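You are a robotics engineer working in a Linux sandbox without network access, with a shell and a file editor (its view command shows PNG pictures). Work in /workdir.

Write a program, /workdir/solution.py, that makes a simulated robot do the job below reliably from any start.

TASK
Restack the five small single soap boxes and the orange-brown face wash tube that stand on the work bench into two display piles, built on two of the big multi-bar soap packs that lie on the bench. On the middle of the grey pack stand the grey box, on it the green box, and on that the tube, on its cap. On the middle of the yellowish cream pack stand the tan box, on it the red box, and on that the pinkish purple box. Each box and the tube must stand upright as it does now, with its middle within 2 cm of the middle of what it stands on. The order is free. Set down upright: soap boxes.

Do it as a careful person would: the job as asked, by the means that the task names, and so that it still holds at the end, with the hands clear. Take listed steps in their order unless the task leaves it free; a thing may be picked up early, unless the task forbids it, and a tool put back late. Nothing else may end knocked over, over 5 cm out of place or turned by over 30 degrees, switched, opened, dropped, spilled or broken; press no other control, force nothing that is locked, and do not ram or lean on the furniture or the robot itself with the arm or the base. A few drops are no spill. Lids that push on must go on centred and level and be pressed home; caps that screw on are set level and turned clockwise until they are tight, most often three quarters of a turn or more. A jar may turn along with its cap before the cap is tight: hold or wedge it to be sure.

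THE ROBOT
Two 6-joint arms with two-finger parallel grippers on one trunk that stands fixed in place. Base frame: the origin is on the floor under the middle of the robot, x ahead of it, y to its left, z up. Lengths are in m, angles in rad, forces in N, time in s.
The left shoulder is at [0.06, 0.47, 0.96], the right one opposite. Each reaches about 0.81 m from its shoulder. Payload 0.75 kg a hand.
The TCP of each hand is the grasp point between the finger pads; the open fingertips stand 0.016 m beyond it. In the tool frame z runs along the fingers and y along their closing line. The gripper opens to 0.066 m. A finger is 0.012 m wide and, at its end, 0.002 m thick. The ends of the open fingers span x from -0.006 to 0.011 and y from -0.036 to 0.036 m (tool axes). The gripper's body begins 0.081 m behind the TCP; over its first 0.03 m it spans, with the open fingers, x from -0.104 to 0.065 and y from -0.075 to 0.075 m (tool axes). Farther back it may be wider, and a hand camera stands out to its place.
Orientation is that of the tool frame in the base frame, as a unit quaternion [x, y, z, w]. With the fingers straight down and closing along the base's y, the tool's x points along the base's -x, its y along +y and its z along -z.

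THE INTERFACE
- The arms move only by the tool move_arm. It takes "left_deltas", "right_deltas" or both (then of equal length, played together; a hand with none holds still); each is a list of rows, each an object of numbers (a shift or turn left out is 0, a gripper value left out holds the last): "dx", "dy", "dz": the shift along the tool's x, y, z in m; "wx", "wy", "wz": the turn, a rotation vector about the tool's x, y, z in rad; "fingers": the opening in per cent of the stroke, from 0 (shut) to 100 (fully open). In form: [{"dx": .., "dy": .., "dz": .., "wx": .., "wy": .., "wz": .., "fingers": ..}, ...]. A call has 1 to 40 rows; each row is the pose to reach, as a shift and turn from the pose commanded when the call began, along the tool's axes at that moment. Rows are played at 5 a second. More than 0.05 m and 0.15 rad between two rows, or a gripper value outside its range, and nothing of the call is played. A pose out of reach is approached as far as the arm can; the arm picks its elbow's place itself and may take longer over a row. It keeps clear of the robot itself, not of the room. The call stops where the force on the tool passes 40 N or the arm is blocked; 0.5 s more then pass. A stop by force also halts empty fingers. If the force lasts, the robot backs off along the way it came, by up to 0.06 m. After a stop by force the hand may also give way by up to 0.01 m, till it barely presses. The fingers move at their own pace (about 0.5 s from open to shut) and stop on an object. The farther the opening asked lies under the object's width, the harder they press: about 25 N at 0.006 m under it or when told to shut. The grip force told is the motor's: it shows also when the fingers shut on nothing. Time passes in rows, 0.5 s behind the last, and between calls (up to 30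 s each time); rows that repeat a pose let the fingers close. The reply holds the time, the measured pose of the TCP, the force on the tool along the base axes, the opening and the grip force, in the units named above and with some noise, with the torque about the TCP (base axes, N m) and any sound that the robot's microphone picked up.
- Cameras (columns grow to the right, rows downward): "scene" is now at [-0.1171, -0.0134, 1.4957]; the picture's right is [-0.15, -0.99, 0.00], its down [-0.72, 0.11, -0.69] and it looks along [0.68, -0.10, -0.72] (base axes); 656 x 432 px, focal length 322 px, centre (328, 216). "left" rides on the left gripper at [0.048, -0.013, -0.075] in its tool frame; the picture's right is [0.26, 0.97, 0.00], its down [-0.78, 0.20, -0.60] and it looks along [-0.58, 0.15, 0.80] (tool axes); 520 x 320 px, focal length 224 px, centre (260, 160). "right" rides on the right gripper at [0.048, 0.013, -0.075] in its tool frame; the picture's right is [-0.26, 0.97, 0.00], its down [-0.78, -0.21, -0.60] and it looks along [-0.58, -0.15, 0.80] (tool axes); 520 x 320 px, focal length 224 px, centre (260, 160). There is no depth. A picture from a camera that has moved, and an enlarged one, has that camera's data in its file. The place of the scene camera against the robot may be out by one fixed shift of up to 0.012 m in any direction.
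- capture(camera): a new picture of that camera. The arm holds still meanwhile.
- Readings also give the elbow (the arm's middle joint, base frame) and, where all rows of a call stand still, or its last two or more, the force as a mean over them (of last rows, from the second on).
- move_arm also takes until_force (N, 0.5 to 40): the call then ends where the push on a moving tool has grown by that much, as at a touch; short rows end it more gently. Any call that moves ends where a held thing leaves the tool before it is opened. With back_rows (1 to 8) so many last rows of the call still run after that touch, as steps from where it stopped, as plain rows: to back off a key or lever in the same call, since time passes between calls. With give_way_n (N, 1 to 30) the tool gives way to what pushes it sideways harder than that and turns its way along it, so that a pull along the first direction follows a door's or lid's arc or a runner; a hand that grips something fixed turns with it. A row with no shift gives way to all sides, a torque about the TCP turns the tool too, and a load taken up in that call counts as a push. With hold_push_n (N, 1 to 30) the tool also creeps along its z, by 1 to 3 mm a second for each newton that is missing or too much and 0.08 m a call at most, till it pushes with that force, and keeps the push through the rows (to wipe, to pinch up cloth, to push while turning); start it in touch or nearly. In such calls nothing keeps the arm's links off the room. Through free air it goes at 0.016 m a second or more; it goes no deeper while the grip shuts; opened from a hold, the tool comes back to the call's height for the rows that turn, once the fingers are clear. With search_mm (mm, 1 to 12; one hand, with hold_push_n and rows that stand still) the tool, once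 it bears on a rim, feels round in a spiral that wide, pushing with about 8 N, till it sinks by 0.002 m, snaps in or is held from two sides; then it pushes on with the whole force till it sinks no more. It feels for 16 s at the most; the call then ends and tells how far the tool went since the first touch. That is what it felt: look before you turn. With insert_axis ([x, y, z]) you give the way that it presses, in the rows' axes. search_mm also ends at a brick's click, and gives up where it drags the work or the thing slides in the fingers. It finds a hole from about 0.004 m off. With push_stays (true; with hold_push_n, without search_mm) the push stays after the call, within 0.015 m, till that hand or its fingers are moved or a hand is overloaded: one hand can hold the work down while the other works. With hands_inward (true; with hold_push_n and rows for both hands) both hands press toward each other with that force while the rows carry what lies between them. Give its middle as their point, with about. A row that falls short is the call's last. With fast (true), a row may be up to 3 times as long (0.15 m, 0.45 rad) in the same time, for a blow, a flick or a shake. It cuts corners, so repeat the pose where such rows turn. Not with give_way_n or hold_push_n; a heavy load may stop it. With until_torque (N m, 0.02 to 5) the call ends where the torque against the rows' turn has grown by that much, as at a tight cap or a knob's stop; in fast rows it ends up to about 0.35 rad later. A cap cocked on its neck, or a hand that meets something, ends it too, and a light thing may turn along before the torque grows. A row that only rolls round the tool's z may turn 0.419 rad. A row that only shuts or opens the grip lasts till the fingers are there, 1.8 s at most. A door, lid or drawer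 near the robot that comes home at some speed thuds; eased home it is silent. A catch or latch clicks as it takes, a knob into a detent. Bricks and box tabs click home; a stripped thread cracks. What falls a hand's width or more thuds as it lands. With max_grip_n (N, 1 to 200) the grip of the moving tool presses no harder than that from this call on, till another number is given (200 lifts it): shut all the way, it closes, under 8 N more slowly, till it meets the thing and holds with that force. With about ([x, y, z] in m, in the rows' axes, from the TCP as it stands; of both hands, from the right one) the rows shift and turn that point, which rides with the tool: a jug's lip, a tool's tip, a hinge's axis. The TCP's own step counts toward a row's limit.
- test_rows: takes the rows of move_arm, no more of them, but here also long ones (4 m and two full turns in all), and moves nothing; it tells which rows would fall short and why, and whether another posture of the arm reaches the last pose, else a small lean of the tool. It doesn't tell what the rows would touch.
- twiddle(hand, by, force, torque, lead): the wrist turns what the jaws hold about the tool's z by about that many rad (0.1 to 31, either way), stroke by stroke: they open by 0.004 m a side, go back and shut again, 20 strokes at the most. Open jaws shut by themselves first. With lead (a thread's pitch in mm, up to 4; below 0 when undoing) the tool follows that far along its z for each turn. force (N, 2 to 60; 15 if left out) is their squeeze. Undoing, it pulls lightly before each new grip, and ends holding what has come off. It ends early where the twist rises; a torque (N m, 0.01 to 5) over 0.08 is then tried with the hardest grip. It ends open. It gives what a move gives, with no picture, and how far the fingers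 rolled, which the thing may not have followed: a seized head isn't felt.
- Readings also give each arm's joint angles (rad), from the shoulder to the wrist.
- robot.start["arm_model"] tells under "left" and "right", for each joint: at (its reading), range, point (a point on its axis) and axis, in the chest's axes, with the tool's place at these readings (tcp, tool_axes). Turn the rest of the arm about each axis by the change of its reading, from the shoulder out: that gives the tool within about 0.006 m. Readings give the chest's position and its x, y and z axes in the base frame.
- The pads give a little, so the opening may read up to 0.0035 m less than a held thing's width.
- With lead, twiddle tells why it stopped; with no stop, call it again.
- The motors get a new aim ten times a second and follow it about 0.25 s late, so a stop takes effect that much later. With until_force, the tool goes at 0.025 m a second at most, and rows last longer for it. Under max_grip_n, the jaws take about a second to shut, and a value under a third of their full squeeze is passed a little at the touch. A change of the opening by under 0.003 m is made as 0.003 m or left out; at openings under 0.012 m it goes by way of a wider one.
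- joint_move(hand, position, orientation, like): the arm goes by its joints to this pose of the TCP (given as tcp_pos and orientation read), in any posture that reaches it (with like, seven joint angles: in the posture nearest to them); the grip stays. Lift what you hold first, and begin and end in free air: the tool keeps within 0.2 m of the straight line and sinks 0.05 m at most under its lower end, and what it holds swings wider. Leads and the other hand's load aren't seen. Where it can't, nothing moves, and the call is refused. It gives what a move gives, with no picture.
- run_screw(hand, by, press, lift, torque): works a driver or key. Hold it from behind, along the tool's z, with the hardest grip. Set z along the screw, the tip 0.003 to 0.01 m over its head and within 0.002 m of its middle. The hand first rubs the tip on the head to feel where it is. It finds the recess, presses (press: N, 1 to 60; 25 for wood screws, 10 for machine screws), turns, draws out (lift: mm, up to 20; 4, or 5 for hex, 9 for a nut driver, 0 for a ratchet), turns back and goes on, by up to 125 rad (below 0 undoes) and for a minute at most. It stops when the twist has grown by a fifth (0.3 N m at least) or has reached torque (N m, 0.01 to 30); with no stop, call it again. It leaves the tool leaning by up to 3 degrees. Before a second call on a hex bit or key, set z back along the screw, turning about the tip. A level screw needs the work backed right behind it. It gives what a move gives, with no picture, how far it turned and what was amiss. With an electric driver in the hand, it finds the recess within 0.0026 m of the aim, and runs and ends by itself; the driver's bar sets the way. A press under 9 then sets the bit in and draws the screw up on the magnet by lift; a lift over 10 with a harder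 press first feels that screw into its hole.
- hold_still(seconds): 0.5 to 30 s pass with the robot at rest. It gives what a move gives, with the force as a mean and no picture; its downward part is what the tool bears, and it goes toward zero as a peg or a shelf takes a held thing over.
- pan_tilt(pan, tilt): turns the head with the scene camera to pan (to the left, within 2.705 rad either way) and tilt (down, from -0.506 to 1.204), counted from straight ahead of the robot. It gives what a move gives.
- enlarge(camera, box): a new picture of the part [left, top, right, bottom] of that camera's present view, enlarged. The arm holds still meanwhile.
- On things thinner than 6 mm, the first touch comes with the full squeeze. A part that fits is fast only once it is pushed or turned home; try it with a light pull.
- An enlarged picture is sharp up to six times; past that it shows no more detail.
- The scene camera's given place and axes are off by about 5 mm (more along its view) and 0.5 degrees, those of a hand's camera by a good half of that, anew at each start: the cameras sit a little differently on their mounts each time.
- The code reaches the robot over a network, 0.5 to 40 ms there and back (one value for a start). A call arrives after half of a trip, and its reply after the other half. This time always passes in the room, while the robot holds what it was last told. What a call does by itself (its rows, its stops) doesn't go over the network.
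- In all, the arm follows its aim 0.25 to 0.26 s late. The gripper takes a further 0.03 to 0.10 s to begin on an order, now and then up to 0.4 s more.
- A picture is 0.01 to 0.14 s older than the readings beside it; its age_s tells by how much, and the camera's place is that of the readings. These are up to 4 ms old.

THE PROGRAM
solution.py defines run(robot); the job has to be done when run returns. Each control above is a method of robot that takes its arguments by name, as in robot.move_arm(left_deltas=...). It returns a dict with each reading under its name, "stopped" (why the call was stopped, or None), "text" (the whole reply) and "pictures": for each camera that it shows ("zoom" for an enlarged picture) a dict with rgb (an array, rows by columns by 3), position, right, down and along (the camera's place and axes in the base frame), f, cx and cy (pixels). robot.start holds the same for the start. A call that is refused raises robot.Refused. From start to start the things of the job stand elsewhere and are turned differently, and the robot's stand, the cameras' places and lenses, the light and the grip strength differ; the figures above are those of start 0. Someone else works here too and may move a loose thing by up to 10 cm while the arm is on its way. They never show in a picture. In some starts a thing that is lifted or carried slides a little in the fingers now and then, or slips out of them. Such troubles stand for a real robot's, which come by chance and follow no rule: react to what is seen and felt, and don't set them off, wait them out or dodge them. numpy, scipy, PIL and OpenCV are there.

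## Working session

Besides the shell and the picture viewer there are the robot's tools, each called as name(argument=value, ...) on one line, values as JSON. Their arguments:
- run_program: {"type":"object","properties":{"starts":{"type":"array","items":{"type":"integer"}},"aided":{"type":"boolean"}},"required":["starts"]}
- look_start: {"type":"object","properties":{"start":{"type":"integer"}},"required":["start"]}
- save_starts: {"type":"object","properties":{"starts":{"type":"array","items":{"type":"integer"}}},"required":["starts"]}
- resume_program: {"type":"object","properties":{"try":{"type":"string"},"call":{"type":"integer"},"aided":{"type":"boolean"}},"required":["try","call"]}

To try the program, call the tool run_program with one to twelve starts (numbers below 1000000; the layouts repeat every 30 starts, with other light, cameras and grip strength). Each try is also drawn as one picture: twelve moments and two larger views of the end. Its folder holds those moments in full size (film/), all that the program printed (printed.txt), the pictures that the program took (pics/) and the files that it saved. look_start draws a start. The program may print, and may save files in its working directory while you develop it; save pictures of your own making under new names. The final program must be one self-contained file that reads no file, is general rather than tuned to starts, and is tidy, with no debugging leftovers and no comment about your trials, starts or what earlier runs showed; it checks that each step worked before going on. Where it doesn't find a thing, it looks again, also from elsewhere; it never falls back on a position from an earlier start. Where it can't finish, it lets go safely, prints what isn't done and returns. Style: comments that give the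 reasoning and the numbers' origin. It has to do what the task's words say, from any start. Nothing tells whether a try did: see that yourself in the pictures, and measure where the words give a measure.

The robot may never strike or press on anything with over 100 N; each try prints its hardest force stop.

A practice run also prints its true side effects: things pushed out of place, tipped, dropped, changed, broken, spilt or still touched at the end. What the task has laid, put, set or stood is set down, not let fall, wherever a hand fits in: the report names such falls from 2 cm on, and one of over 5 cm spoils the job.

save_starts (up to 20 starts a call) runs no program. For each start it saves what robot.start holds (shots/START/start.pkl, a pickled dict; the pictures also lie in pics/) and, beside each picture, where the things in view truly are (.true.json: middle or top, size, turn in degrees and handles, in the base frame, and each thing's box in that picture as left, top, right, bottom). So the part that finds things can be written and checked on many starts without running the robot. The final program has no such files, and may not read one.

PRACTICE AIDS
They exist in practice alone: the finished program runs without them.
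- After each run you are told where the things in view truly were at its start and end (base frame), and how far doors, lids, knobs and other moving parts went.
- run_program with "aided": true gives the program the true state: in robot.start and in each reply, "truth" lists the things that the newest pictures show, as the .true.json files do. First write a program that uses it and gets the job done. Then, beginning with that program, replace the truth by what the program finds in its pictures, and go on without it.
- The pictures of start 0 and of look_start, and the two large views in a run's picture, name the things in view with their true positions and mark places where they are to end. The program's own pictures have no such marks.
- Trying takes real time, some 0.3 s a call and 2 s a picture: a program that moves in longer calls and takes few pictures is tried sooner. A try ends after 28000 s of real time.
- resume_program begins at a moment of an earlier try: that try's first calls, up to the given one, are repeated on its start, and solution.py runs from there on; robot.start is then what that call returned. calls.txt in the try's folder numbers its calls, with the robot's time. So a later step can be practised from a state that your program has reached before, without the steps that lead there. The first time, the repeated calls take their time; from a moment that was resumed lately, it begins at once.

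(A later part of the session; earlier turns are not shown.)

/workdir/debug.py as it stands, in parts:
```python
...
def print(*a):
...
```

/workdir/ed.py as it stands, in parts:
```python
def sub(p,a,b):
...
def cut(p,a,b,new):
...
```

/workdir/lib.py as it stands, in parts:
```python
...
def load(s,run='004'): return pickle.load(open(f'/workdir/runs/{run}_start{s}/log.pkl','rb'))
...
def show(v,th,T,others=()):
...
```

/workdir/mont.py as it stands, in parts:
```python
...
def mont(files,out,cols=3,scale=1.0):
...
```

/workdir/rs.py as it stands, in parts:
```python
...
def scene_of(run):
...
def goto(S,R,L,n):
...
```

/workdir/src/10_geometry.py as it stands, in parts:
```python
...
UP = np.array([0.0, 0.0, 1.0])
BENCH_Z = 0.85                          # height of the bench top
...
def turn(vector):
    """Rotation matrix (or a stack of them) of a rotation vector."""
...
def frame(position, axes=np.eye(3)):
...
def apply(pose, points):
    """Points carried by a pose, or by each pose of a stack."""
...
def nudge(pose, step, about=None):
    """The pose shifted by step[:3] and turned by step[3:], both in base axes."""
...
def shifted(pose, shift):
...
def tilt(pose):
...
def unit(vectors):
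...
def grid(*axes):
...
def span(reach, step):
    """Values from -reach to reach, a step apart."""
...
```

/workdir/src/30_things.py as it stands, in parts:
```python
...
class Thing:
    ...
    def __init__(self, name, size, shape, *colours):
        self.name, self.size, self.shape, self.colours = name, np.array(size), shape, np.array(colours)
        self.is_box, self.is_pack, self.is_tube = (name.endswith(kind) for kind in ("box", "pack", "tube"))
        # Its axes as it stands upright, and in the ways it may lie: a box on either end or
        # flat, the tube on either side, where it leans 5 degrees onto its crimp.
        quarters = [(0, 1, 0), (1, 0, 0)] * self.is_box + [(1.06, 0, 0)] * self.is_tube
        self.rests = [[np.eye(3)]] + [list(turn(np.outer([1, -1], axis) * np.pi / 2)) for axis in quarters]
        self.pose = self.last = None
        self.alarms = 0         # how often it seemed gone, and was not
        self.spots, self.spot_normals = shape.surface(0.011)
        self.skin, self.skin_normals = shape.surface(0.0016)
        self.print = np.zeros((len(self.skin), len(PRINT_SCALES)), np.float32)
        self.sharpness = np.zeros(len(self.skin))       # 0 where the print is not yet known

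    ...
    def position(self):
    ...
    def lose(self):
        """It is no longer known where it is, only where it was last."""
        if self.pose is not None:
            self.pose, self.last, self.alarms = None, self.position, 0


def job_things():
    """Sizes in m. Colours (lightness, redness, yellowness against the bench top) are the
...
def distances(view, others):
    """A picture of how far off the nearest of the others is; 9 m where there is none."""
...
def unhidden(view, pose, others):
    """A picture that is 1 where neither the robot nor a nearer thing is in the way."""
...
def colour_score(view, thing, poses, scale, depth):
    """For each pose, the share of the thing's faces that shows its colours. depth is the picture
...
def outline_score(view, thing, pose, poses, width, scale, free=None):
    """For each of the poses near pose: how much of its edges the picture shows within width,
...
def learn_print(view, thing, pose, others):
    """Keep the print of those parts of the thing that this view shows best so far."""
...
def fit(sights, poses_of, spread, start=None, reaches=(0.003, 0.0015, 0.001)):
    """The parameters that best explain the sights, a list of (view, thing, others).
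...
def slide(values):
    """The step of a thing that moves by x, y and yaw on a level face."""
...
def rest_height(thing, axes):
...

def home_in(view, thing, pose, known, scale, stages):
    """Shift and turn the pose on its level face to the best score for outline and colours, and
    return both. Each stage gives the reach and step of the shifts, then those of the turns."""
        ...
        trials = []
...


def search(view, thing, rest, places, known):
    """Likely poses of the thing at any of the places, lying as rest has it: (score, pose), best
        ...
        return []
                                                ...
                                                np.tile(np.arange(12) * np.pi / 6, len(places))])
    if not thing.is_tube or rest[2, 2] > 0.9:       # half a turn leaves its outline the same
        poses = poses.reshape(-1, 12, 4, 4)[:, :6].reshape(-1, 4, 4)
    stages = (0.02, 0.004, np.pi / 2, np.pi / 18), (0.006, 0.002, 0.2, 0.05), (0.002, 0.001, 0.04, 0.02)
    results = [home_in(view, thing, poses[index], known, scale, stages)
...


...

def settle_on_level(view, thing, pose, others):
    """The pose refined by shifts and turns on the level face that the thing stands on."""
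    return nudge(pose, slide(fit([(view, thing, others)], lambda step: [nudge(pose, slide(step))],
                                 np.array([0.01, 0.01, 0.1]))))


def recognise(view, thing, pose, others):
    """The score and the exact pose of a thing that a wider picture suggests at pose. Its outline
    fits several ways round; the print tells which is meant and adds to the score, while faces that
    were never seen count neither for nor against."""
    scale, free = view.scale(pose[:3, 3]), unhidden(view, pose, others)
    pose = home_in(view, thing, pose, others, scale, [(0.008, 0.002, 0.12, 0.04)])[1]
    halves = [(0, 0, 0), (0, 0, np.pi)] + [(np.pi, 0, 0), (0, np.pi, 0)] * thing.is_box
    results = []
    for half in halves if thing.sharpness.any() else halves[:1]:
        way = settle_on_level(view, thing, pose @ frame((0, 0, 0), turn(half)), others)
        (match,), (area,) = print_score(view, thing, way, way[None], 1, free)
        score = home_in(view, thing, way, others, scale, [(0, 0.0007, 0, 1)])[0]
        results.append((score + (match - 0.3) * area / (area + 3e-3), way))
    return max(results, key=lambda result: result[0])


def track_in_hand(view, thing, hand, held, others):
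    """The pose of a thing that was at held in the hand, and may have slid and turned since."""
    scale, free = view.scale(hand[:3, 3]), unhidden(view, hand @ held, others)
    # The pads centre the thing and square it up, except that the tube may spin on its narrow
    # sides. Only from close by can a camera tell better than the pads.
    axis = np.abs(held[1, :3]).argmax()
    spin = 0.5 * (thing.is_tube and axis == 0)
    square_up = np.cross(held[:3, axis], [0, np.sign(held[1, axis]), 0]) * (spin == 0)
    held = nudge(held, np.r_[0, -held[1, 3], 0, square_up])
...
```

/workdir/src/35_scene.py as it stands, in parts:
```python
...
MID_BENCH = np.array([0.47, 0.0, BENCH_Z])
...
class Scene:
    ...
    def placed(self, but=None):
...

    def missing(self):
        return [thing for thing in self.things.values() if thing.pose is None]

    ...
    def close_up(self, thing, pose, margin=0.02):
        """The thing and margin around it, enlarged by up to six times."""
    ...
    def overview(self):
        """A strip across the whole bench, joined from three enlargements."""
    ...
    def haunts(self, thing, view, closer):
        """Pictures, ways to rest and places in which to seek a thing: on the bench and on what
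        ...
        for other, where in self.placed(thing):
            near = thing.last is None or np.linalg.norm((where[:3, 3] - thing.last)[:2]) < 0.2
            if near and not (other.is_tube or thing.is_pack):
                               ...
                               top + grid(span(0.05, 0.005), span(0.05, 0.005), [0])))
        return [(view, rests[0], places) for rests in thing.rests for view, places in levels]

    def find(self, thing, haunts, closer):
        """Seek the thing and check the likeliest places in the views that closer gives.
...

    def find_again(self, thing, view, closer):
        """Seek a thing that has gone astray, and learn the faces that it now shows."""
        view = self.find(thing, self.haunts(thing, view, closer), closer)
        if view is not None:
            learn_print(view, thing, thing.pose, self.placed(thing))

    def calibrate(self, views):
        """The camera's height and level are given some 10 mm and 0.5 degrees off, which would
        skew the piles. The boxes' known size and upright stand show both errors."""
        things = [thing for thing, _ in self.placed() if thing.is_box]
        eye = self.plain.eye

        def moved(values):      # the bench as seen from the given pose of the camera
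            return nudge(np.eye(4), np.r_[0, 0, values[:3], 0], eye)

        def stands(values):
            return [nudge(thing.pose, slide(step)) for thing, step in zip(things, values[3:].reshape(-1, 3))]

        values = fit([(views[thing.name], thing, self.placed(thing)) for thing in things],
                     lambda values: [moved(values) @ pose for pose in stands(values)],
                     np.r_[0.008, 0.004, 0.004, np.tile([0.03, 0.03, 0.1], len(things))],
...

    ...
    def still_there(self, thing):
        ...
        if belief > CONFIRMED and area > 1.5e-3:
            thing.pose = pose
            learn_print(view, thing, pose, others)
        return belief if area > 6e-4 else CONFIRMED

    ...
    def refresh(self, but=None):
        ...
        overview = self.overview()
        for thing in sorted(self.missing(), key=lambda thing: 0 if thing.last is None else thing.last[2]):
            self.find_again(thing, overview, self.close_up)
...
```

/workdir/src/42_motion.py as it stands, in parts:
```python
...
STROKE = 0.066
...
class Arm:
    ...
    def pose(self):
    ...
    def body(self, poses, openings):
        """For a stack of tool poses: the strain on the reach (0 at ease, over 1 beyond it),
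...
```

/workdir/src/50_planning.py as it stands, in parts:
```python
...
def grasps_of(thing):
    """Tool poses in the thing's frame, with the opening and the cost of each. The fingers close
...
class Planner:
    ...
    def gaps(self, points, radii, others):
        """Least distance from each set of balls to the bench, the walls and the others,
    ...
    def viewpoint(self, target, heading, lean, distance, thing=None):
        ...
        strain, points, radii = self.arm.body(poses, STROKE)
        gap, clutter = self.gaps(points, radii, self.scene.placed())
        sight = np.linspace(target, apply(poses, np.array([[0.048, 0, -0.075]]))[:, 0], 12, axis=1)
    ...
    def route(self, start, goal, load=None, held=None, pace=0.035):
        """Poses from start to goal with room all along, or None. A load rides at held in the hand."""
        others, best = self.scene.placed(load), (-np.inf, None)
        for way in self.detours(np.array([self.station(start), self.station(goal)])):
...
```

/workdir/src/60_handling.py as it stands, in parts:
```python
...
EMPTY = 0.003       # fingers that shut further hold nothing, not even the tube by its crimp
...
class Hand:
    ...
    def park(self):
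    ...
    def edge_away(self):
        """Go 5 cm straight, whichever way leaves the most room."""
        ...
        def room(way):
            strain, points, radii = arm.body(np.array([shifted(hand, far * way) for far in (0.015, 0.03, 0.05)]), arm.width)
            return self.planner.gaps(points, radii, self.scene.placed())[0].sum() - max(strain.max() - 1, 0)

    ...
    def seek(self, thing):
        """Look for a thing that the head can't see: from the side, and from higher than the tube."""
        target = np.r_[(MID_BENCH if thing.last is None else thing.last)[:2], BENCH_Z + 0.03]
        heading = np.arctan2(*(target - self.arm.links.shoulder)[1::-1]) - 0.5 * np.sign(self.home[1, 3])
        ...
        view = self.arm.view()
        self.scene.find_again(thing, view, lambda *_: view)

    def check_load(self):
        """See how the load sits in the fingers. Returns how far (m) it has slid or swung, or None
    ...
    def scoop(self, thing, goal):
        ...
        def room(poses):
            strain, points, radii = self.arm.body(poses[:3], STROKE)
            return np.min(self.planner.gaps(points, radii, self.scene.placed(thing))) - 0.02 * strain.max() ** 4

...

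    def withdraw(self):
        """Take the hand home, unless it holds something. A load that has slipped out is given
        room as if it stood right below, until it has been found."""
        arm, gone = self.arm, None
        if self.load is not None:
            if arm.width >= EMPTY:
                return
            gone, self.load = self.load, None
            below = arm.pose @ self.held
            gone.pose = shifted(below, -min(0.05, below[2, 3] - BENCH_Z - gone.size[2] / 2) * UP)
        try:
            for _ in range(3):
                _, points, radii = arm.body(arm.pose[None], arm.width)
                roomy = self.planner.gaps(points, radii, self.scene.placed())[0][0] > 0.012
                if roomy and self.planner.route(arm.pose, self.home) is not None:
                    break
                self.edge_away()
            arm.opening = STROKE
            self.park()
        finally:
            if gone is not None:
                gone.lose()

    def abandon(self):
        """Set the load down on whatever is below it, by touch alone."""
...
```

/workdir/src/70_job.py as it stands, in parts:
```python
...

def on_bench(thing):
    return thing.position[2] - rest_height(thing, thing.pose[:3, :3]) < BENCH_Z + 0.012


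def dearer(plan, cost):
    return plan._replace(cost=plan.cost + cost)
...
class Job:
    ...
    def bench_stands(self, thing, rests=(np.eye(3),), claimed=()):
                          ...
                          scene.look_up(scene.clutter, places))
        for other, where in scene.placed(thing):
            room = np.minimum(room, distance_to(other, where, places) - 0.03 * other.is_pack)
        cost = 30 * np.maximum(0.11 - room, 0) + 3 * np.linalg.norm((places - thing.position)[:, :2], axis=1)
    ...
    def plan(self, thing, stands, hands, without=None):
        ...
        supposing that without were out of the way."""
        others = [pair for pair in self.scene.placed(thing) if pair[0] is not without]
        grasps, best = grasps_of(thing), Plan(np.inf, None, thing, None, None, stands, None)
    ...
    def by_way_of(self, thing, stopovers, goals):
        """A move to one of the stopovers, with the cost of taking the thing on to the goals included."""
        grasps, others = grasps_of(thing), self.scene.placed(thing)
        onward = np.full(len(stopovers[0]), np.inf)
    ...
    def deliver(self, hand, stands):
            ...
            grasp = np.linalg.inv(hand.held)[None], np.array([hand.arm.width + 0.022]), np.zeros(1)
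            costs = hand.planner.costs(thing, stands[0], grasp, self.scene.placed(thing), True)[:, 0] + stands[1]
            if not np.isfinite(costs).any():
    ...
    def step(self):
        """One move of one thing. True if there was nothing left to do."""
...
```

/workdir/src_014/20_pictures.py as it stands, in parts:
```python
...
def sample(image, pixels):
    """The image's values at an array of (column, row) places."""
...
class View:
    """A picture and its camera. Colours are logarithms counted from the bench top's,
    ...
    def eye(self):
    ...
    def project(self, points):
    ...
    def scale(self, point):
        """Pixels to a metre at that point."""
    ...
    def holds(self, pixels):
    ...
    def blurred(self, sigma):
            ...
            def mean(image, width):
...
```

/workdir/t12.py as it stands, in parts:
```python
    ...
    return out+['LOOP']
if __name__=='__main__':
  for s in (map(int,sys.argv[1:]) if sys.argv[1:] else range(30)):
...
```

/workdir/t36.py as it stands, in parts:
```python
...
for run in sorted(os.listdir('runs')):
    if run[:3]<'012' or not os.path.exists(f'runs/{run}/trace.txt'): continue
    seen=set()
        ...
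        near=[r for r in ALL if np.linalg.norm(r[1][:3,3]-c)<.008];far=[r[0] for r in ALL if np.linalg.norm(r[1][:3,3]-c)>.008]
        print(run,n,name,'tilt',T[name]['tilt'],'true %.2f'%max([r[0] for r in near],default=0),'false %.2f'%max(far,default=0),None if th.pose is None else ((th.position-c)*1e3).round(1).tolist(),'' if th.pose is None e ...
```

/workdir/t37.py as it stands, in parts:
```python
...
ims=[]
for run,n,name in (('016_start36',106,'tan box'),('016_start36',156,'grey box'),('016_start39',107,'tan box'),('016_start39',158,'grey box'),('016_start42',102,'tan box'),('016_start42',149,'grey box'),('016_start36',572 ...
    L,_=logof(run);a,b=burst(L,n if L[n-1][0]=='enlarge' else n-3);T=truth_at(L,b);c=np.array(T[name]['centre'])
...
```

View /workdir/pics/a.png

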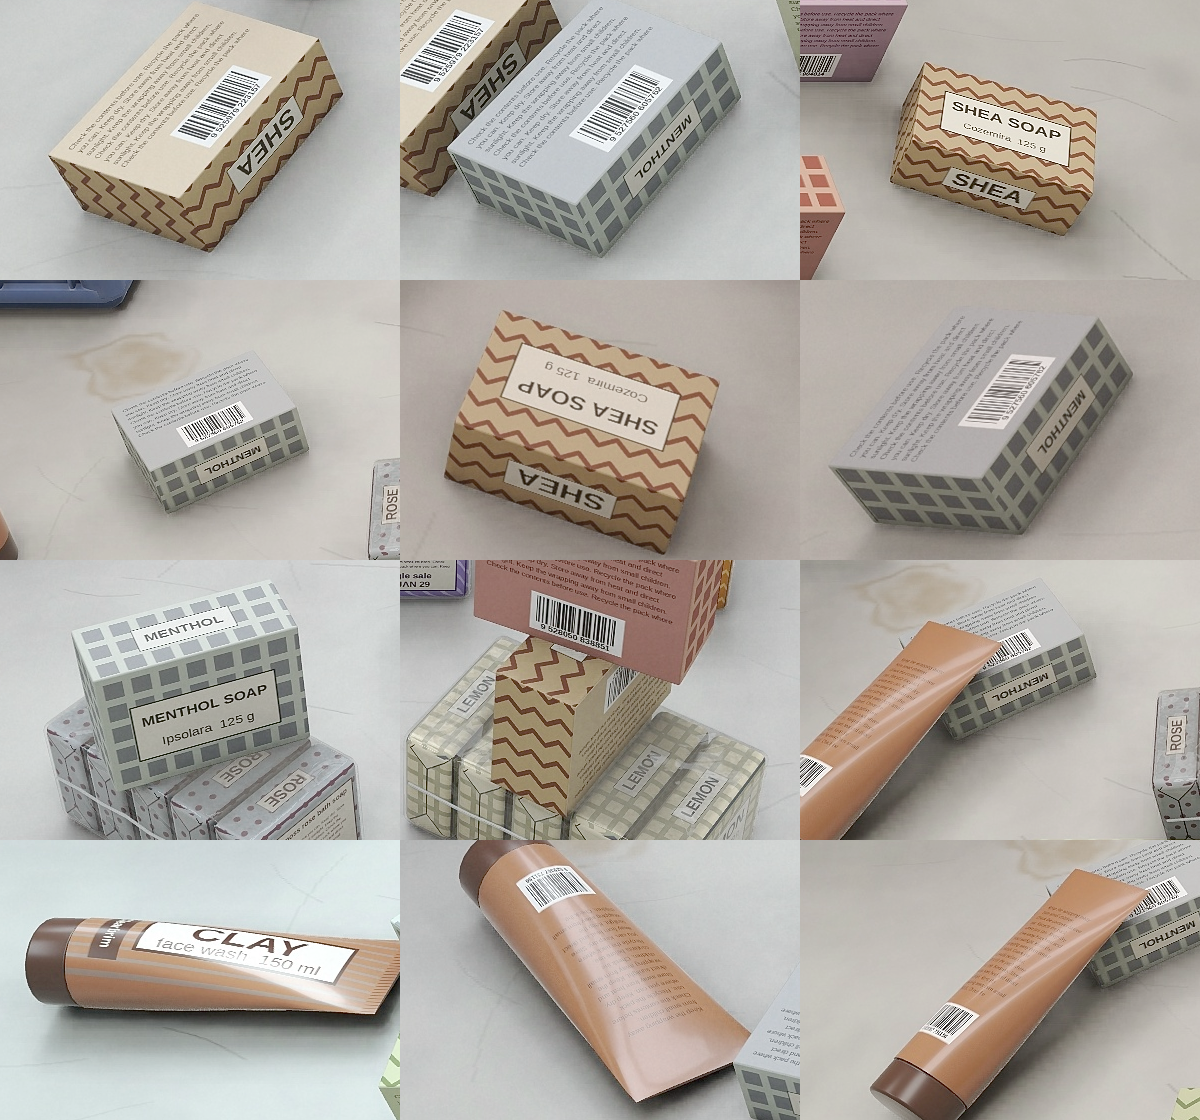

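```bash
cd /workdir; export OMP_NUM_THREADS=1 OPENBLAS_NUM_THREADS=1; cat > t38.py <<'E'
# collect close-ups of upright boxes (true orientation known) from the ends of runs, both big faces
from rs import *
import os,sys
out=[]
for run in ['012_start2','012_start3','012_start10','012_start11','012_start22','014_start31','014_start35','014_start39','015_start36','015_start39','016_start42','016_start44'][int(sys.argv[1])::2]:
    S,R,L=scene_of(run);n=max(i for i,(k,kw,d) in enumerate(L,1) if k=='enlarge')
    for stage in (0,1):
        if stage:
            T=goto(S,R,L,n)
        for name,th in S.things.items():
            if not th.is_box: continue
            v=S.close_up(th,th.pose);rgb=R.last;th.sharpness[:]=0
            sc,P=recognise(v,th,th.pose,S.placed(th))
            out.append(dict(run=run,name=name,stage=stage,rgb=rgb,pose=v.pose,white=v.white,focal=v.focal,centre=v.centre,P=P,others=[(o.name,w) for o,w in S.placed(th)]))
pickle.dump(out,open(f'faces{sys.argv[1]}.pkl','wb'))
E
python t38.py 0 & python t38.py 1; wait
cat > t39.py <<'E'
from rs import *
D=sum((pickle.load(open(f'faces{k}.pkl','rb')) for k in (0,1)),[])
def mk(d):
    TH=job_things()
    v=View(dict(rgb=d['rgb'],right=d['pose'][:3,0],down=d['pose'][:3,1],along=d['pose'][:3,2],position=d['pose'][:3,3],f=d['focal'],cx=d['centre'][0]+.5,cy=d['centre'][1]+.5),white=d['white']);v.rgb=d['rgb']
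    return v,TH[d['name']],[(TH[o],w) for o,w in d['others']]
if __name__=='__main__':
  ims=[]
  for d in sorted([d for d in D if d['stage']],key=lambda d:d['name']):
    v,th,o=mk(d);P=d['P'];s=np.sign((v.eye-P[:3,3])@P[:3,1]);g=grid(-span(.032,.0005),-s*span(.045,.0005)).reshape(129,181,2)
    pts=np.dstack([g[...,1],0*g[...,0]+s*.0182,g[...,0]]);im=sample(d['rgb'],v.project(apply(P,pts.reshape(-1,3))).reshape(129,181,2));ims.append((255*(im/255)**.6).astype(np.uint8))
  mont(ims,'pics/a.png',8,.9)
E
python t39.py
```

```text
(no output)
```

View /workdir/pics/a.png

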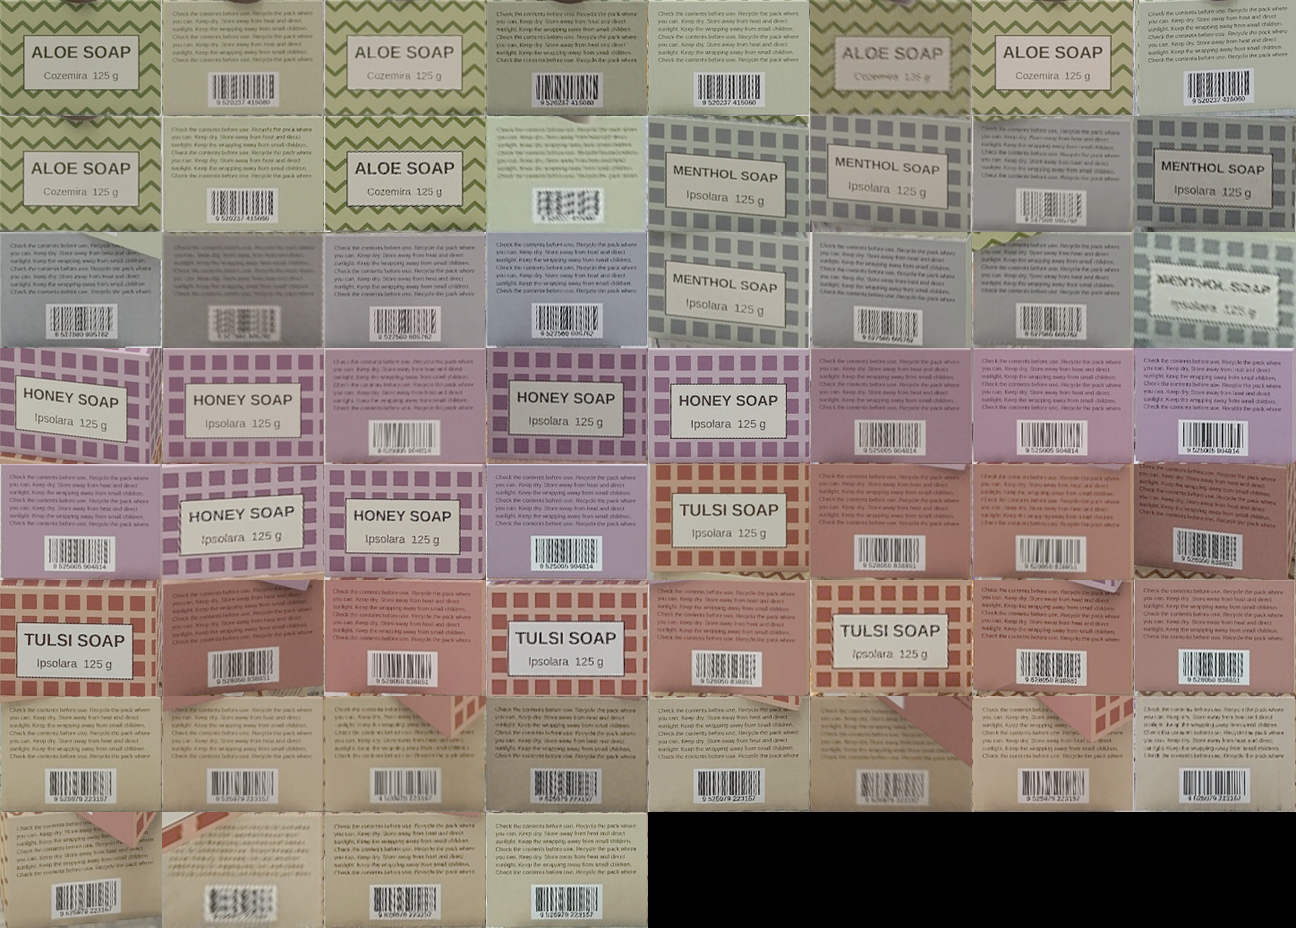

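```bash
cd /workdir; export OMP_NUM_THREADS=1 OPENBLAS_NUM_THREADS=1; cat > t40.py <<'E'
from t39 import *
rows=[]
for d in D:
    v,th,o=mk(d);P=d['P'];s=np.sign((v.eye-P[:3,3])@P[:3,1]);sc=v.scale(P[:3,3])
    cos=unit(v.eye-P[:3,3])@P[:3,1]*s
    out=[]
    B=[sample(v.blurred(.0004*sc),v.project(apply(P,grid(span(.019,.0005),[s*.0182],z*np.array([.0142,.015,.0158,.0166]))))) for z in (-1,1)]
    W=[b[:,0]-2*np.hypot(b[:,1],b[:,2]) for b in B]
    fr=sample(unhidden(v,P,o),v.project(apply(P,grid(span(.019,.002),[s*.0182],[-.015,.015])))).mean()
    rows.append((d['name'],d['stage'],cos,fr,W[0].mean()-W[1].mean(),np.percentile(W[0],90)-np.percentile(W[1],90),np.percentile(W[0],75)-np.percentile(W[1],75),W[0].std()-W[1].std()))
for name in sorted({r[0] for r in rows}):
    A=np.array([r[2:] for r in rows if r[0]==name and r[3]>.9]);print(name,len(A),'min',A.min(0),'med',np.median(A,0))
for r in sorted(rows,key=lambda r:r[4]+r[5])[:14]: print(r[0],r[1],np.array(r[2:]))
E
python t40.py
cat > t41.py <<'E'
from rs import *
ims=[]
for run,n in (('016_start44',140),('016_start36',789),('015_start36',90),('014_start36',90),('016_start42',190),('014_start39',89)):
    S,R,L=scene_of(run);T=goto(S,R,L,n);th=S.things['tube'];th.lose();th.sharpness[:]=0;c=T['tube']['centre']+S.off
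    for k,t in S.things.items():
        if T[k]['tilt']>3: t.lose()
    ov=S.overview();known=S.placed(th);pl=c*[1,1,0]+grid(span(.014,.007),span(.014,.007),[BENCH_Z])
    p=search(ov,th,th.rests[1][0],pl,known)[0][1];v=S.close_up(th,p);v.rgb=R.last;sc,p=recognise(v,th,p,known);s=v.scale(c);f=unhidden(v,p,known)
    st=fit([(v,th,known)],lambda st:[nudge(p,st)],np.array([.01,.01,.01,.2,.2,.2]),reaches=(.006,.004,.003,.0015,.001));q=nudge(p,st)
    print(run,'%.2f'%sc,(p[:3,3]-c)*1e3,outline_score(v,th,p,p[None],.001,s,f),colour_score(v,th,p[None],s,distances(v,known)),'free',(q[:3,3]-c)*1e3,np.degrees(tilt(q)).round(1),'roll',np.degrees(q[2,0]).round(1),outline_score(v,th,q,q[None],.001,s,f));ims.append(show(v,th,p,known))
mont(ims,'pics/a.png',3,.7)
E
python t41.py
```

```text
green box 18 min [ 0.28  0.9   0.03  0.27  0.2  -0.49] med [0.64 1.   0.35 0.48 0.4  0.15]
grey box 17 min [ 0.24  0.93 -0.13  0.05  0.03 -0.07] med [0.63 1.   0.02 0.2  0.13 0.19]
purple box 17 min [ 0.52  0.9   0.43  0.39  0.44 -0.43] med [0.72 1.   0.62 0.65 0.62 0.11]
red box 17 min [ 0.53  0.9  -0.48 -1.13 -1.01 -0.46] med [0.7  1.   1.14 1.33 1.23 0.13]
tan box 10 min [ 0.25  0.9   0.37  0.49  0.43 -0.04] med [0.67 1.   0.5  0.62 0.6  0.12]
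red box 1 [ 0.78  1.   -0.48 -1.13 -1.01 -0.46]
grey box 0 [ 0.68  0.72 -0.39  0.1  -0.08  0.36]
grey box 0 [ 0.68  0.87 -0.36  0.1  -0.08  0.36]
grey box 1 [ 0.75  0.78 -0.28  0.11 -0.1   0.26]
grey box 0 [ 0.63  0.79 -0.15  0.15  0.    0.26]
grey box 1 [ 0.54  1.   -0.13  0.2   0.05  0.25]
grey box 0 [ 0.63  0.72 -0.16  0.22 -0.02  0.26]
grey box 0 [ 0.62  0.74 -0.12  0.19  0.05  0.26]
green box 1 [ 0.79  0.69 -0.14  0.25  0.1   0.26]
grey box 1 [ 0.52  1.   -0.06  0.18  0.05  0.19]
green box 0 [ 0.65  0.69 -0.07  0.19  0.09  0.23]
grey box 0 [ 0.59  0.79 -0.12  0.24  0.06  0.28]
green box 0 [ 0.61  0.57 -0.15  0.27  0.07  0.3 ]
grey box 1 [0.66 1.   0.01 0.16 0.15 0.13]
016_start44 0.84 [ 0.66 -2.42  1.31] [0.65] [0.38] free [-0.67 -0.42 -0.49] 94.4 roll -12.7 [0.82]
016_start36 0.76 [-24.34 -18.74   1.31] [0.59] [0.34] free [-25.69 -21.29   1.96] 92.7 roll 9.7 [0.63]
015_start36 0.94 [-6.24  0.06  1.31] [0.74] [0.4] free [-8.81 -3.89  7.03] 95.5 roll 13.5 [0.92]
014_start36 0.98 [-5.13 -3.92  1.31] [0.8] [0.35] free [-2.58 -0.14 -1.1 ] 94.2 roll 12.2 [0.95]
016_start42 1.00 [-3.08 -1.18  1.31] [0.78] [0.44] free [-7.62 -4.8   6.9 ] 96.9 roll 0.9 [0.78]
014_start39 1.09 [-5.72 -2.55  1.31] [0.8] [0.56] free [-0.69  1.27 -1.32] 95.1 roll -11.2 [0.91]
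```

View /workdir/pics/a.png

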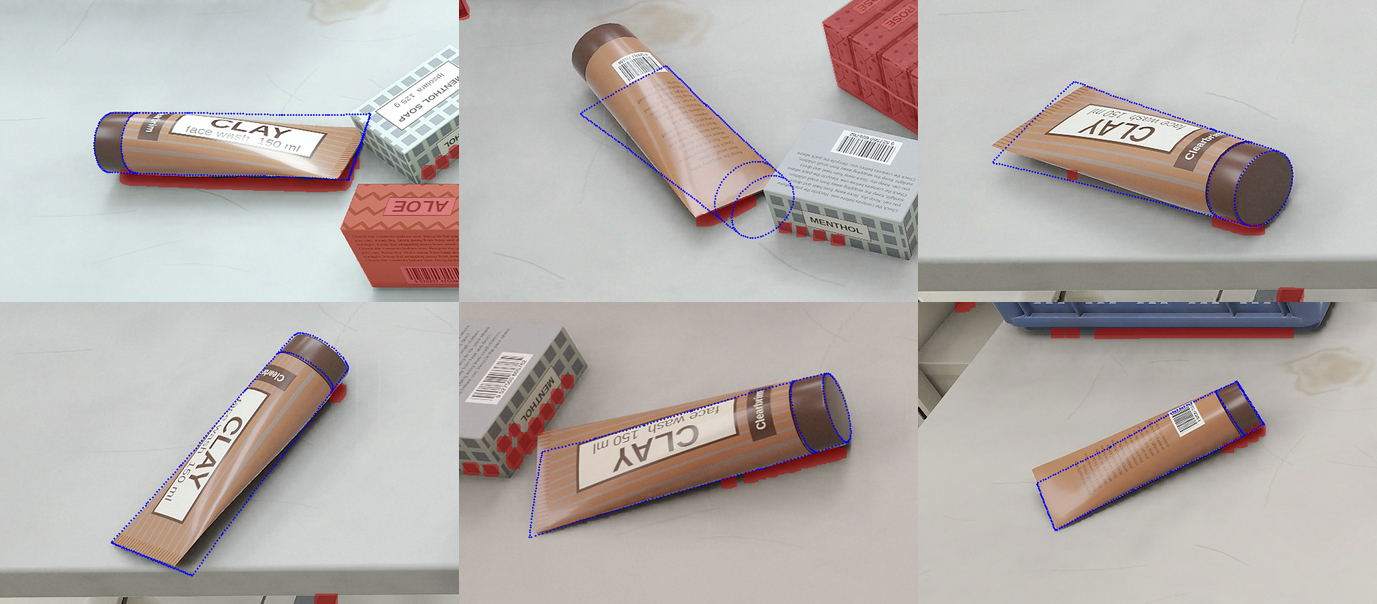

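```bash
cd /workdir; export OMP_NUM_THREADS=1 OPENBLAS_NUM_THREADS=1; cat >> t40.py <<'E'
print()
for r in rows:
    if r[0]=='grey box' and r[3]>.9: print(np.array(r[2:]))
d=[d for d,r in zip(D,rows) if r[5]<-.5][0];v,th,o=mk(d);print(d['run']);mont([show(v,th,d['P'],o)],'pics/a.png',1,.8)
E
python t40.py | tail -19
```

```text
[ 0.61  0.93 -0.01  0.25  0.14  0.25]
[0.66 1.   0.01 0.16 0.15 0.13]
[0.56 1.   0.18 0.4  0.31 0.21]
[ 0.65  0.99  0.19  0.1   0.16 -0.01]
[0.65 1.   0.09 0.24 0.19 0.16]
[0.76 1.   0.18 0.29 0.25 0.1 ]
[ 0.63  0.98  0.27  0.09  0.12 -0.07]
[ 0.52  1.   -0.06  0.18  0.05  0.19]
[ 0.65  1.   -0.02  0.2   0.12  0.22]
[0.29 1.   0.02 0.2  0.03 0.1 ]
[ 0.68  1.   -0.04  0.21  0.12  0.23]
[0.75 1.   0.02 0.22 0.15 0.21]
[ 0.6   1.   -0.02  0.19  0.13  0.21]
[ 0.66  0.99  0.22  0.1   0.12 -0.02]
[ 0.54  1.   -0.13  0.2   0.05  0.25]
[ 0.52  1.   -0.02  0.23  0.15  0.22]
[ 0.24  1.    0.16  0.05  0.07 -0.07]
012_start2
```

View /workdir/pics/a.png

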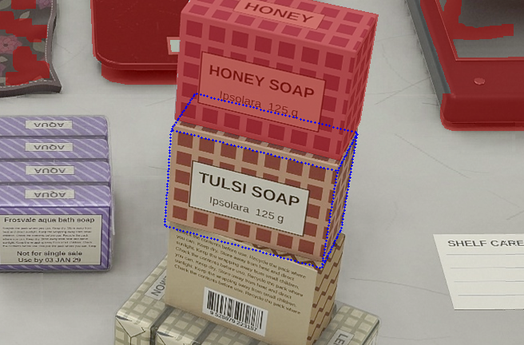

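```bash
cd /workdir; export OMP_NUM_THREADS=1 OPENBLAS_NUM_THREADS=1; python - <<'E'
from ed import *
T='src/30_things.py'
cut(T,'        # Its axes as it stands upright','        self.spots, self','''        # Its axes as it stands upright, and in the ways it may be laid: a box on either end or
        # flat, the tube on either side, where it slopes 5 degrees onto its crimp.
        quarters = [(0, 1, 0), (1, 0, 0)] * self.is_box + [(1.06, 0, 0)] * self.is_tube
        self.rests = [[np.eye(3)]] + [list(turn(np.outer([1, -1], axis) * np.pi / 2)) for axis in quarters]
        # How it may be found. The tube rolls onto a corner of its crimp, or has one end on something.
        self.lies = [rests[0] for rests in self.rests]
        if self.is_tube:
            self.lies[1:] = [turn([slope, 0, 0]) @ turn(roll * UP)
                             for slope, roll in ((1.66, 0.23), (1.66, -0.23), (1.38, 0), (1.15, 0), (1.9, 0))]
        self.pose = self.last = None
        self.alarms = 0         # how often it seemed gone, and was not
        self.way_up_known = True
''')
sub(T,'self.pose, self.last, self.alarms = None, self.position, 0','self.pose, self.last, self.alarms = None, self.pose, 0')
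sub(T,'''    if not thing.is_tube or rest[2, 2] > 0.9:       # half a turn leaves its outline the same
        poses = poses.reshape(-1, 12, 4, 4)[:, :6].reshape(-1, 4, 4)
    stages = (0.02, 0.004, np.pi / 2, np.pi / 18),''','''    two_ended = thing.is_tube and rest[2, 2] < 0.9      # else half a turn leaves its outline the same
    if not two_ended:
        poses = poses.reshape(-1, 12, 4, 4)[:, :6].reshape(-1, 4, 4)
    stages = (0.02, 0.004, np.pi / (2 - two_ended), np.pi / 18),''')
cut(T,'def settle_on_level(','def recognise(','''def settle_on_level(view, thing, pose, others):
    """The pose refined by shifts and turns on the level face that the thing is on.
    A tube that lies there may also slope and roll."""
    loose = 0.1 if thing.is_tube and tilt(pose) > 0.5 else 1e-4

    def poses_of(step):
        moved = nudge(pose, slide(step[:3])) @ frame((0, 0, 0), turn([step[3], 0, step[4]]))
        rise = rest_height(thing, moved[:3, :3]) - rest_height(thing, pose[:3, :3])
        return [shifted(moved, rise * UP)]

    return poses_of(fit([(view, thing, others)], poses_of, np.array([0.01, 0.01, 0.1, loose, loose])))[0]


def way_up(view, box, others):
    """Above 0.1 if the box's z points to its top, below -0.1 if to its bottom; 0 if that can't be
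    seen. Top and bottom look alike, but each large face has a white label or bar code that
    covers the band 15 mm below its middle, and not the band 15 mm above."""
    side = unit(view.eye - box.position) @ box.pose[:3, 1]
    bands = [grid(span(0.019, 0.0005), [np.sign(side) * box.shape.half[1]], sign * (0.0154 + span(0.0012, 0.0006)))
             for sign in (-1, 1)]
    pixels = view.project(apply(box.pose, np.array(bands)))
    if abs(side) < 0.2 or (view.holds(pixels) * sample(unhidden(view, box.pose, others), pixels)).mean() < 0.9:
        return 0.0
    light, red, yellow = np.moveaxis(sample(view.blurred(0.0004 * view.scale(box.position)), pixels), -1, 0)
    white = light - 2 * np.hypot(red, yellow)
    below, above = np.percentile(white, 90, axis=1) + 0.5 * white.mean(1)   # the bars darken the mean
    return below - above


''')
sub(T,'''    fits several ways round; the print tells which is meant and adds to the score, while faces that
    were never seen count neither for nor against."""''','''    fits several ways round; the print that fits best adds to the score, while faces that were
    never seen count neither for nor against."""''')
S='src/35_scene.py'
sub(S,'''    def missing(self):''','''    def obstacles(self, but=None):
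        """As placed, but a thing that is not found may still be where it was last."""
        return self.placed(but) + [(thing, thing.last) for thing in self.missing()
                                   if thing.last is not None and thing is not but]

    def missing(self):''')
sub(S,'np.linalg.norm((where[:3, 3] - thing.last)[:2]) < 0.2','np.linalg.norm((where - thing.last)[:2, 3]) < 0.2')
sub(S,'''        return [(view, rests[0], places) for rests in thing.rests for view, places in levels]''','''        return [(view, lie, places) for lie in thing.lies for view, places in levels]''')
cut(S,'    def find_again(','    def calibrate(','''    def find_again(self, thing, view, closer):
        """Seek a thing that has gone astray. It may have turned over, so its print is learnt anew."""
        view = self.find(thing, self.haunts(thing, view, closer), closer)
        if view is not None:
            thing.sharpness[:] = 0
            thing.way_up_known &= not (thing.is_box and on_bench(thing))
            self.study(view, thing)

    def study(self, view, thing):
        """Learn from a view of the thing which way up it is, if that is in doubt, and its print."""
        others = self.placed(thing)
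        if not thing.way_up_known:
            lead = way_up(view, thing, others)
            thing.way_up_known = abs(lead) > 0.06
            if lead < -0.06 or (not thing.way_up_known and tilt(thing.pose) > 3):
                thing.pose = thing.pose @ frame((0, 0, 0), turn([0, np.pi, 0]))
                thing.sharpness[:] = 0
        learn_print(view, thing, thing.pose, others)

''')
sub(S,'''            thing.pose = pose
            learn_print(view, thing, pose, others)
''','''            thing.pose = pose
            self.study(view, thing)
''')
sub(S,'0 if thing.last is None else thing.last[2])','0 if thing.last is None else thing.last[2, 3])')
J='src/70_job.py'
cut(J,'def on_bench(','def dearer(','')
sub(T,'def home_in(','''def on_bench(thing):
    return thing.position[2] - rest_height(thing, thing.pose[:3, :3]) < BENCH_Z + 0.012


def home_in(''')
sub(J,'for other, where in scene.placed(thing):\n            room','for other, where in scene.obstacles(thing):\n            room')
sub(J,'others = [pair for pair in self.scene.placed(thing) if','others = [pair for pair in self.scene.obstacles(thing) if')
sub(J,'grasps, others = grasps_of(thing), self.scene.placed(thing)','grasps, others = grasps_of(thing), self.scene.obstacles(thing)')
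sub(J,'grasp, self.scene.placed(thing), True)','grasp, self.scene.obstacles(thing), True)')
P='src/50_planning.py'
sub(P,'self.gaps(points, radii, self.scene.placed())','self.gaps(points, radii, self.scene.obstacles())')
sub(P,'others, best = self.scene.placed(load)','others, best = self.scene.obstacles(load)')
H='src/60_handling.py'
sub(H,'self.scene.placed())[0].sum()','self.scene.obstacles())[0].sum()')
sub(H,'radii, self.scene.placed(thing))) - 0.02','radii, self.scene.obstacles(thing))) - 0.02')
sub(H,'(MID_BENCH if thing.last is None else thing.last)[:2]','MID_BENCH[:2] if thing.last is None else thing.last[:2, 3]')
sub(H,'''        self.scene.find_again(thing, view, lambda *_: view)
''','''        self.scene.find_again(thing, view, lambda *_: view)
        thing.alarms = 2        # the head, which could not find it, won't confirm it either
''')
cut(H,'    def withdraw(','    def abandon(','''    def withdraw(self):
        """Take the hand home, unless it holds something. A load that has slipped out is given
        room as if it stood right below, until it has been found."""
        arm, thing = self.arm, self.load
        if thing is not None:
            if arm.width >= EMPTY:
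                return
            below = arm.pose @ self.held
            thing.pose = shifted(below, -min(0.05, below[2, 3] - BENCH_Z - thing.size[2] / 2) * UP)
            thing.lose()
            self.load = None
        for _ in range(3):
            _, points, radii = arm.body(arm.pose[None], arm.width)
            roomy = self.planner.gaps(points, radii, self.scene.obstacles())[0][0] > 0.012
            if roomy and self.planner.route(arm.pose, self.home) is not None:
                break
            self.edge_away()
        arm.opening = STROKE
        self.park()

''')
E
grep -n "\.last" src/*.py
sed -i "s/if T\[k\]\['tilt'\]>3: t.lose()/if T[k]['tilt']>3: t.lose()\n        th.way_up_known=True/; s/'%.0fs'%(time.time()-t0),flush/'%.0fs'%(time.time()-t0),'' if th.pose is None else th.pose[:3,2].round(1).tolist(),th.way_up_known,flush/; s/run\[:3\]<'012'/run[:3]<'014'/" t36.py
python t36.py 0 > a.txt 2>&1 & python t36.py 1 > b.txt 2>&1; wait; cat a.txt b.txt | grep -v "tilt 0 true 1.[2-9].*\[0.0, 0.0, 1.0\] True\|tilt 0 true 1.[2-9].*0.0, 1.0\] True"
```

```text
src/30_things.py:23:        self.pose = self.last = None
src/30_things.py:38:            self.pose, self.last, self.alarms = None, self.pose, 0
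src/35_scene.py:28:        return self.placed(but) + [(thing, thing.last) for thing in self.missing()
src/35_scene.py:29:                                   if thing.last is not None and thing is not but]
src/35_scene.py:138:            near = thing.last is None or np.linalg.norm((where - thing.last)[:2, 3]) < 0.2
src/35_scene.py:246:        for thing in sorted(self.missing(), key=lambda thing: 0 if thing.last is None else thing.last[2, 3]):
src/60_handling.py:106:        target = np.r_[MID_BENCH[:2] if thing.last is None else thing.last[:2, 3], BENCH_Z + 0.03]
014_start31 126 grey box tilt 0 true 1.35 false 0.00 [0.1, 0.1, -0.3] 0 1s [-0.0, 0.0, 1.0] False
014_start31 171 tan box tilt 90 true 1.34 false 0.84 [1.3, 0.3, -0.2] 90 3s [-0.5, 0.9, 0.0] True
014_start36 90 tube tilt 95 true 1.14 false 0.55 [-5.6, -2.4, 2.8] 93 3s [-0.9, 0.4, -0.1] True
014_start36 135 grey box tilt 0 true 1.35 false 0.00 [-3.1, 0.2, -0.3] 0 1s [-0.0, 0.0, 1.0] False
014_start36 189 tan box tilt 90 true 1.13 false 0.70 [0.0, 0.2, 0.2] 90 9s [0.9, 0.4, 0.0] True
015_start36 90 tube tilt 95 true 1.20 false 0.50 [-3.4, 0.5, 1.6] 95 3s [0.4, 0.9, -0.1] True
015_start36 143 grey box tilt 0 true 1.48 false 0.00 [-2.4, 1.2, -0.3] 0 1s [0.0, -0.0, 1.0] False
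015_start36 201 tan box tilt 0 true 1.81 false 0.00 [-0.7, 0.3, -0.3] 0 1s [0.0, 0.0, 1.0] False
015_start36 261 grey box tilt 0 true 1.45 false 0.00 [-2.5, 0.6, -0.3] 0 1s [0.0, -0.0, 1.0] False
015_start42 83 tube tilt 27 true 0.00 false 1.33 [11.3, 5.2, -7.0] 0 2s [0.0, 0.0, 1.0] True
015_start42 118 tube tilt 12 true 0.00 false 1.14 [19.5, 4.6, -2.0] 0 2s [-0.0, 0.0, 1.0] True
015_start42 184 tan box tilt 0 true 1.35 false 0.00 [-0.0, 0.1, -0.3] 0 1s [-0.0, -0.0, 1.0] False
016_start36 106 tan box tilt 90 true 1.11 false 0.75 [-2.8, -0.7, 0.2] 90 6s [0.3, 0.9, 0.0] True
016_start36 156 grey box tilt 90 true 1.13 false 0.77 [-2.5, -0.4, 0.2] 90 5s [0.4, 0.9, 0.0] True
016_start36 209 tube tilt 95 true 1.19 false 0.55 [-4.3, -0.4, 2.3] 94 4s [-0.6, -0.8, -0.1] True
016_start36 354 red box tilt 0 true 1.98 false 0.00 [1.8, -0.9, -0.3] 0 1s [-0.0, -0.0, 1.0] False
016_start36 595 grey box tilt 0 true 1.08 false 0.76 [0.9, 1.2, -1.3] 0 12s [-0.0, -0.0, 1.0] True
016_start36 703 grey box tilt 0 true 1.19 false 0.79 [1.2, 0.9, -1.3] 0 3s [-0.0, -0.0, 1.0] True
016_start36 789 tube tilt 95 true 1.08 false 0.92 [-3.9, -0.7, 2.1] 94 21s [-0.7, -0.7, -0.1] True
016_start36 799 grey box tilt 90 true 0.93 false 0.78 [-0.9, 0.2, 0.2] 90 8s [-1.0, 0.3, -0.0] True
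016_start36 923 grey box tilt 90 true 1.38 false 0.84 [-3.6, 0.8, -0.2] 90 3s [-0.5, -0.9, -0.0] True
016_start42 102 tan box tilt 90 true 1.39 false 1.01 [-0.8, -0.3, 0.2] 90 10s [-0.9, 0.4, 0.0] True
016_start42 149 grey box tilt 90 true 0.93 false 0.74 [2.6, 0.5, 0.2] 90 4s [0.1, 1.0, 0.0] True
016_start42 190 tube tilt 95 true 1.14 false 0.75 [0.1, -0.3, 1.7] 95 6s [-0.3, 1.0, -0.1] True
016_start42 262 grey box tilt 90 true 1.28 false 0.86 [2.5, 0.6, -0.2] 90 3s [-0.5, -0.9, -0.0] True
014_start35 132 grey box tilt 0 true 1.36 false 0.00 [3.7, -0.1, -0.3] 0 1s [-0.0, 0.0, 1.0] False
014_start35 176 tan box tilt 90 true 1.29 false 0.88 [-2.6, 0.5, -0.2] 90 5s [-0.5, 0.9, -0.0] True
014_start39 89 tube tilt 95 true 1.46 false 0.59 [-2.6, 0.1, 1.5] 95 4s [-0.6, 0.8, -0.1] True
014_start39 140 grey box tilt 0 true 1.26 false 0.00 [0.1, 0.4, -0.3] 0 1s [-0.0, 0.0, 1.0] False
014_start39 198 tan box tilt 90 true 1.25 false 0.84 [0.7, 0.3, -0.2] 90 5s [-0.5, 0.9, 0.0] True
015_start39 86 tube tilt 29 true 0.00 false 0.92 [28.5, 1.9, -50.2] 109 9s [0.6, 0.7, -0.3] True
015_start39 152 tube tilt 95 true 0.86 false 0.85 [-0.2, -1.6, 1.4] 96 27s [0.6, -0.8, -0.1] True
015_start39 203 tan box tilt 0 true 1.33 false 0.00 [0.7, -0.0, -0.3] 0 1s [-0.0, -0.0, 1.0] False
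015_start44 89 tube tilt 95 true 1.32 false 0.54 [-3.2, -1.7, 1.0] 96 3s [0.6, 0.8, -0.1] True
016_start39 107 tan box tilt 90 true 0.97 false 0.80 [1.2, 0.1, 0.2] 90 9s [0.9, -0.4, -0.0] True
016_start39 158 grey box tilt 90 true 1.04 false 0.80 [-1.3, -0.2, 0.2] 90 4s [0.8, 0.6, 0.0] True
016_start39 210 tube tilt 80 true 1.15 false 1.07 [2.3, 1.6, -2.7] 81 11s [0.9, -0.5, 0.2] True
016_start44 100 grey box tilt 90 true 1.06 false 0.77 [-0.4, 0.0, 0.2] 90 6s [-0.6, -0.8, -0.0] False
016_start44 140 tube tilt 95 true 1.04 false 0.87 [-3.2, -2.6, 2.5] 94 15s [-0.0, -1.0, -0.1] True
016_start44 226 grey box tilt 90 true 0.94 false 0.98 [10.7, -0.7, -13.3] 0 17s [0.0, 0.0, 1.0] False
```

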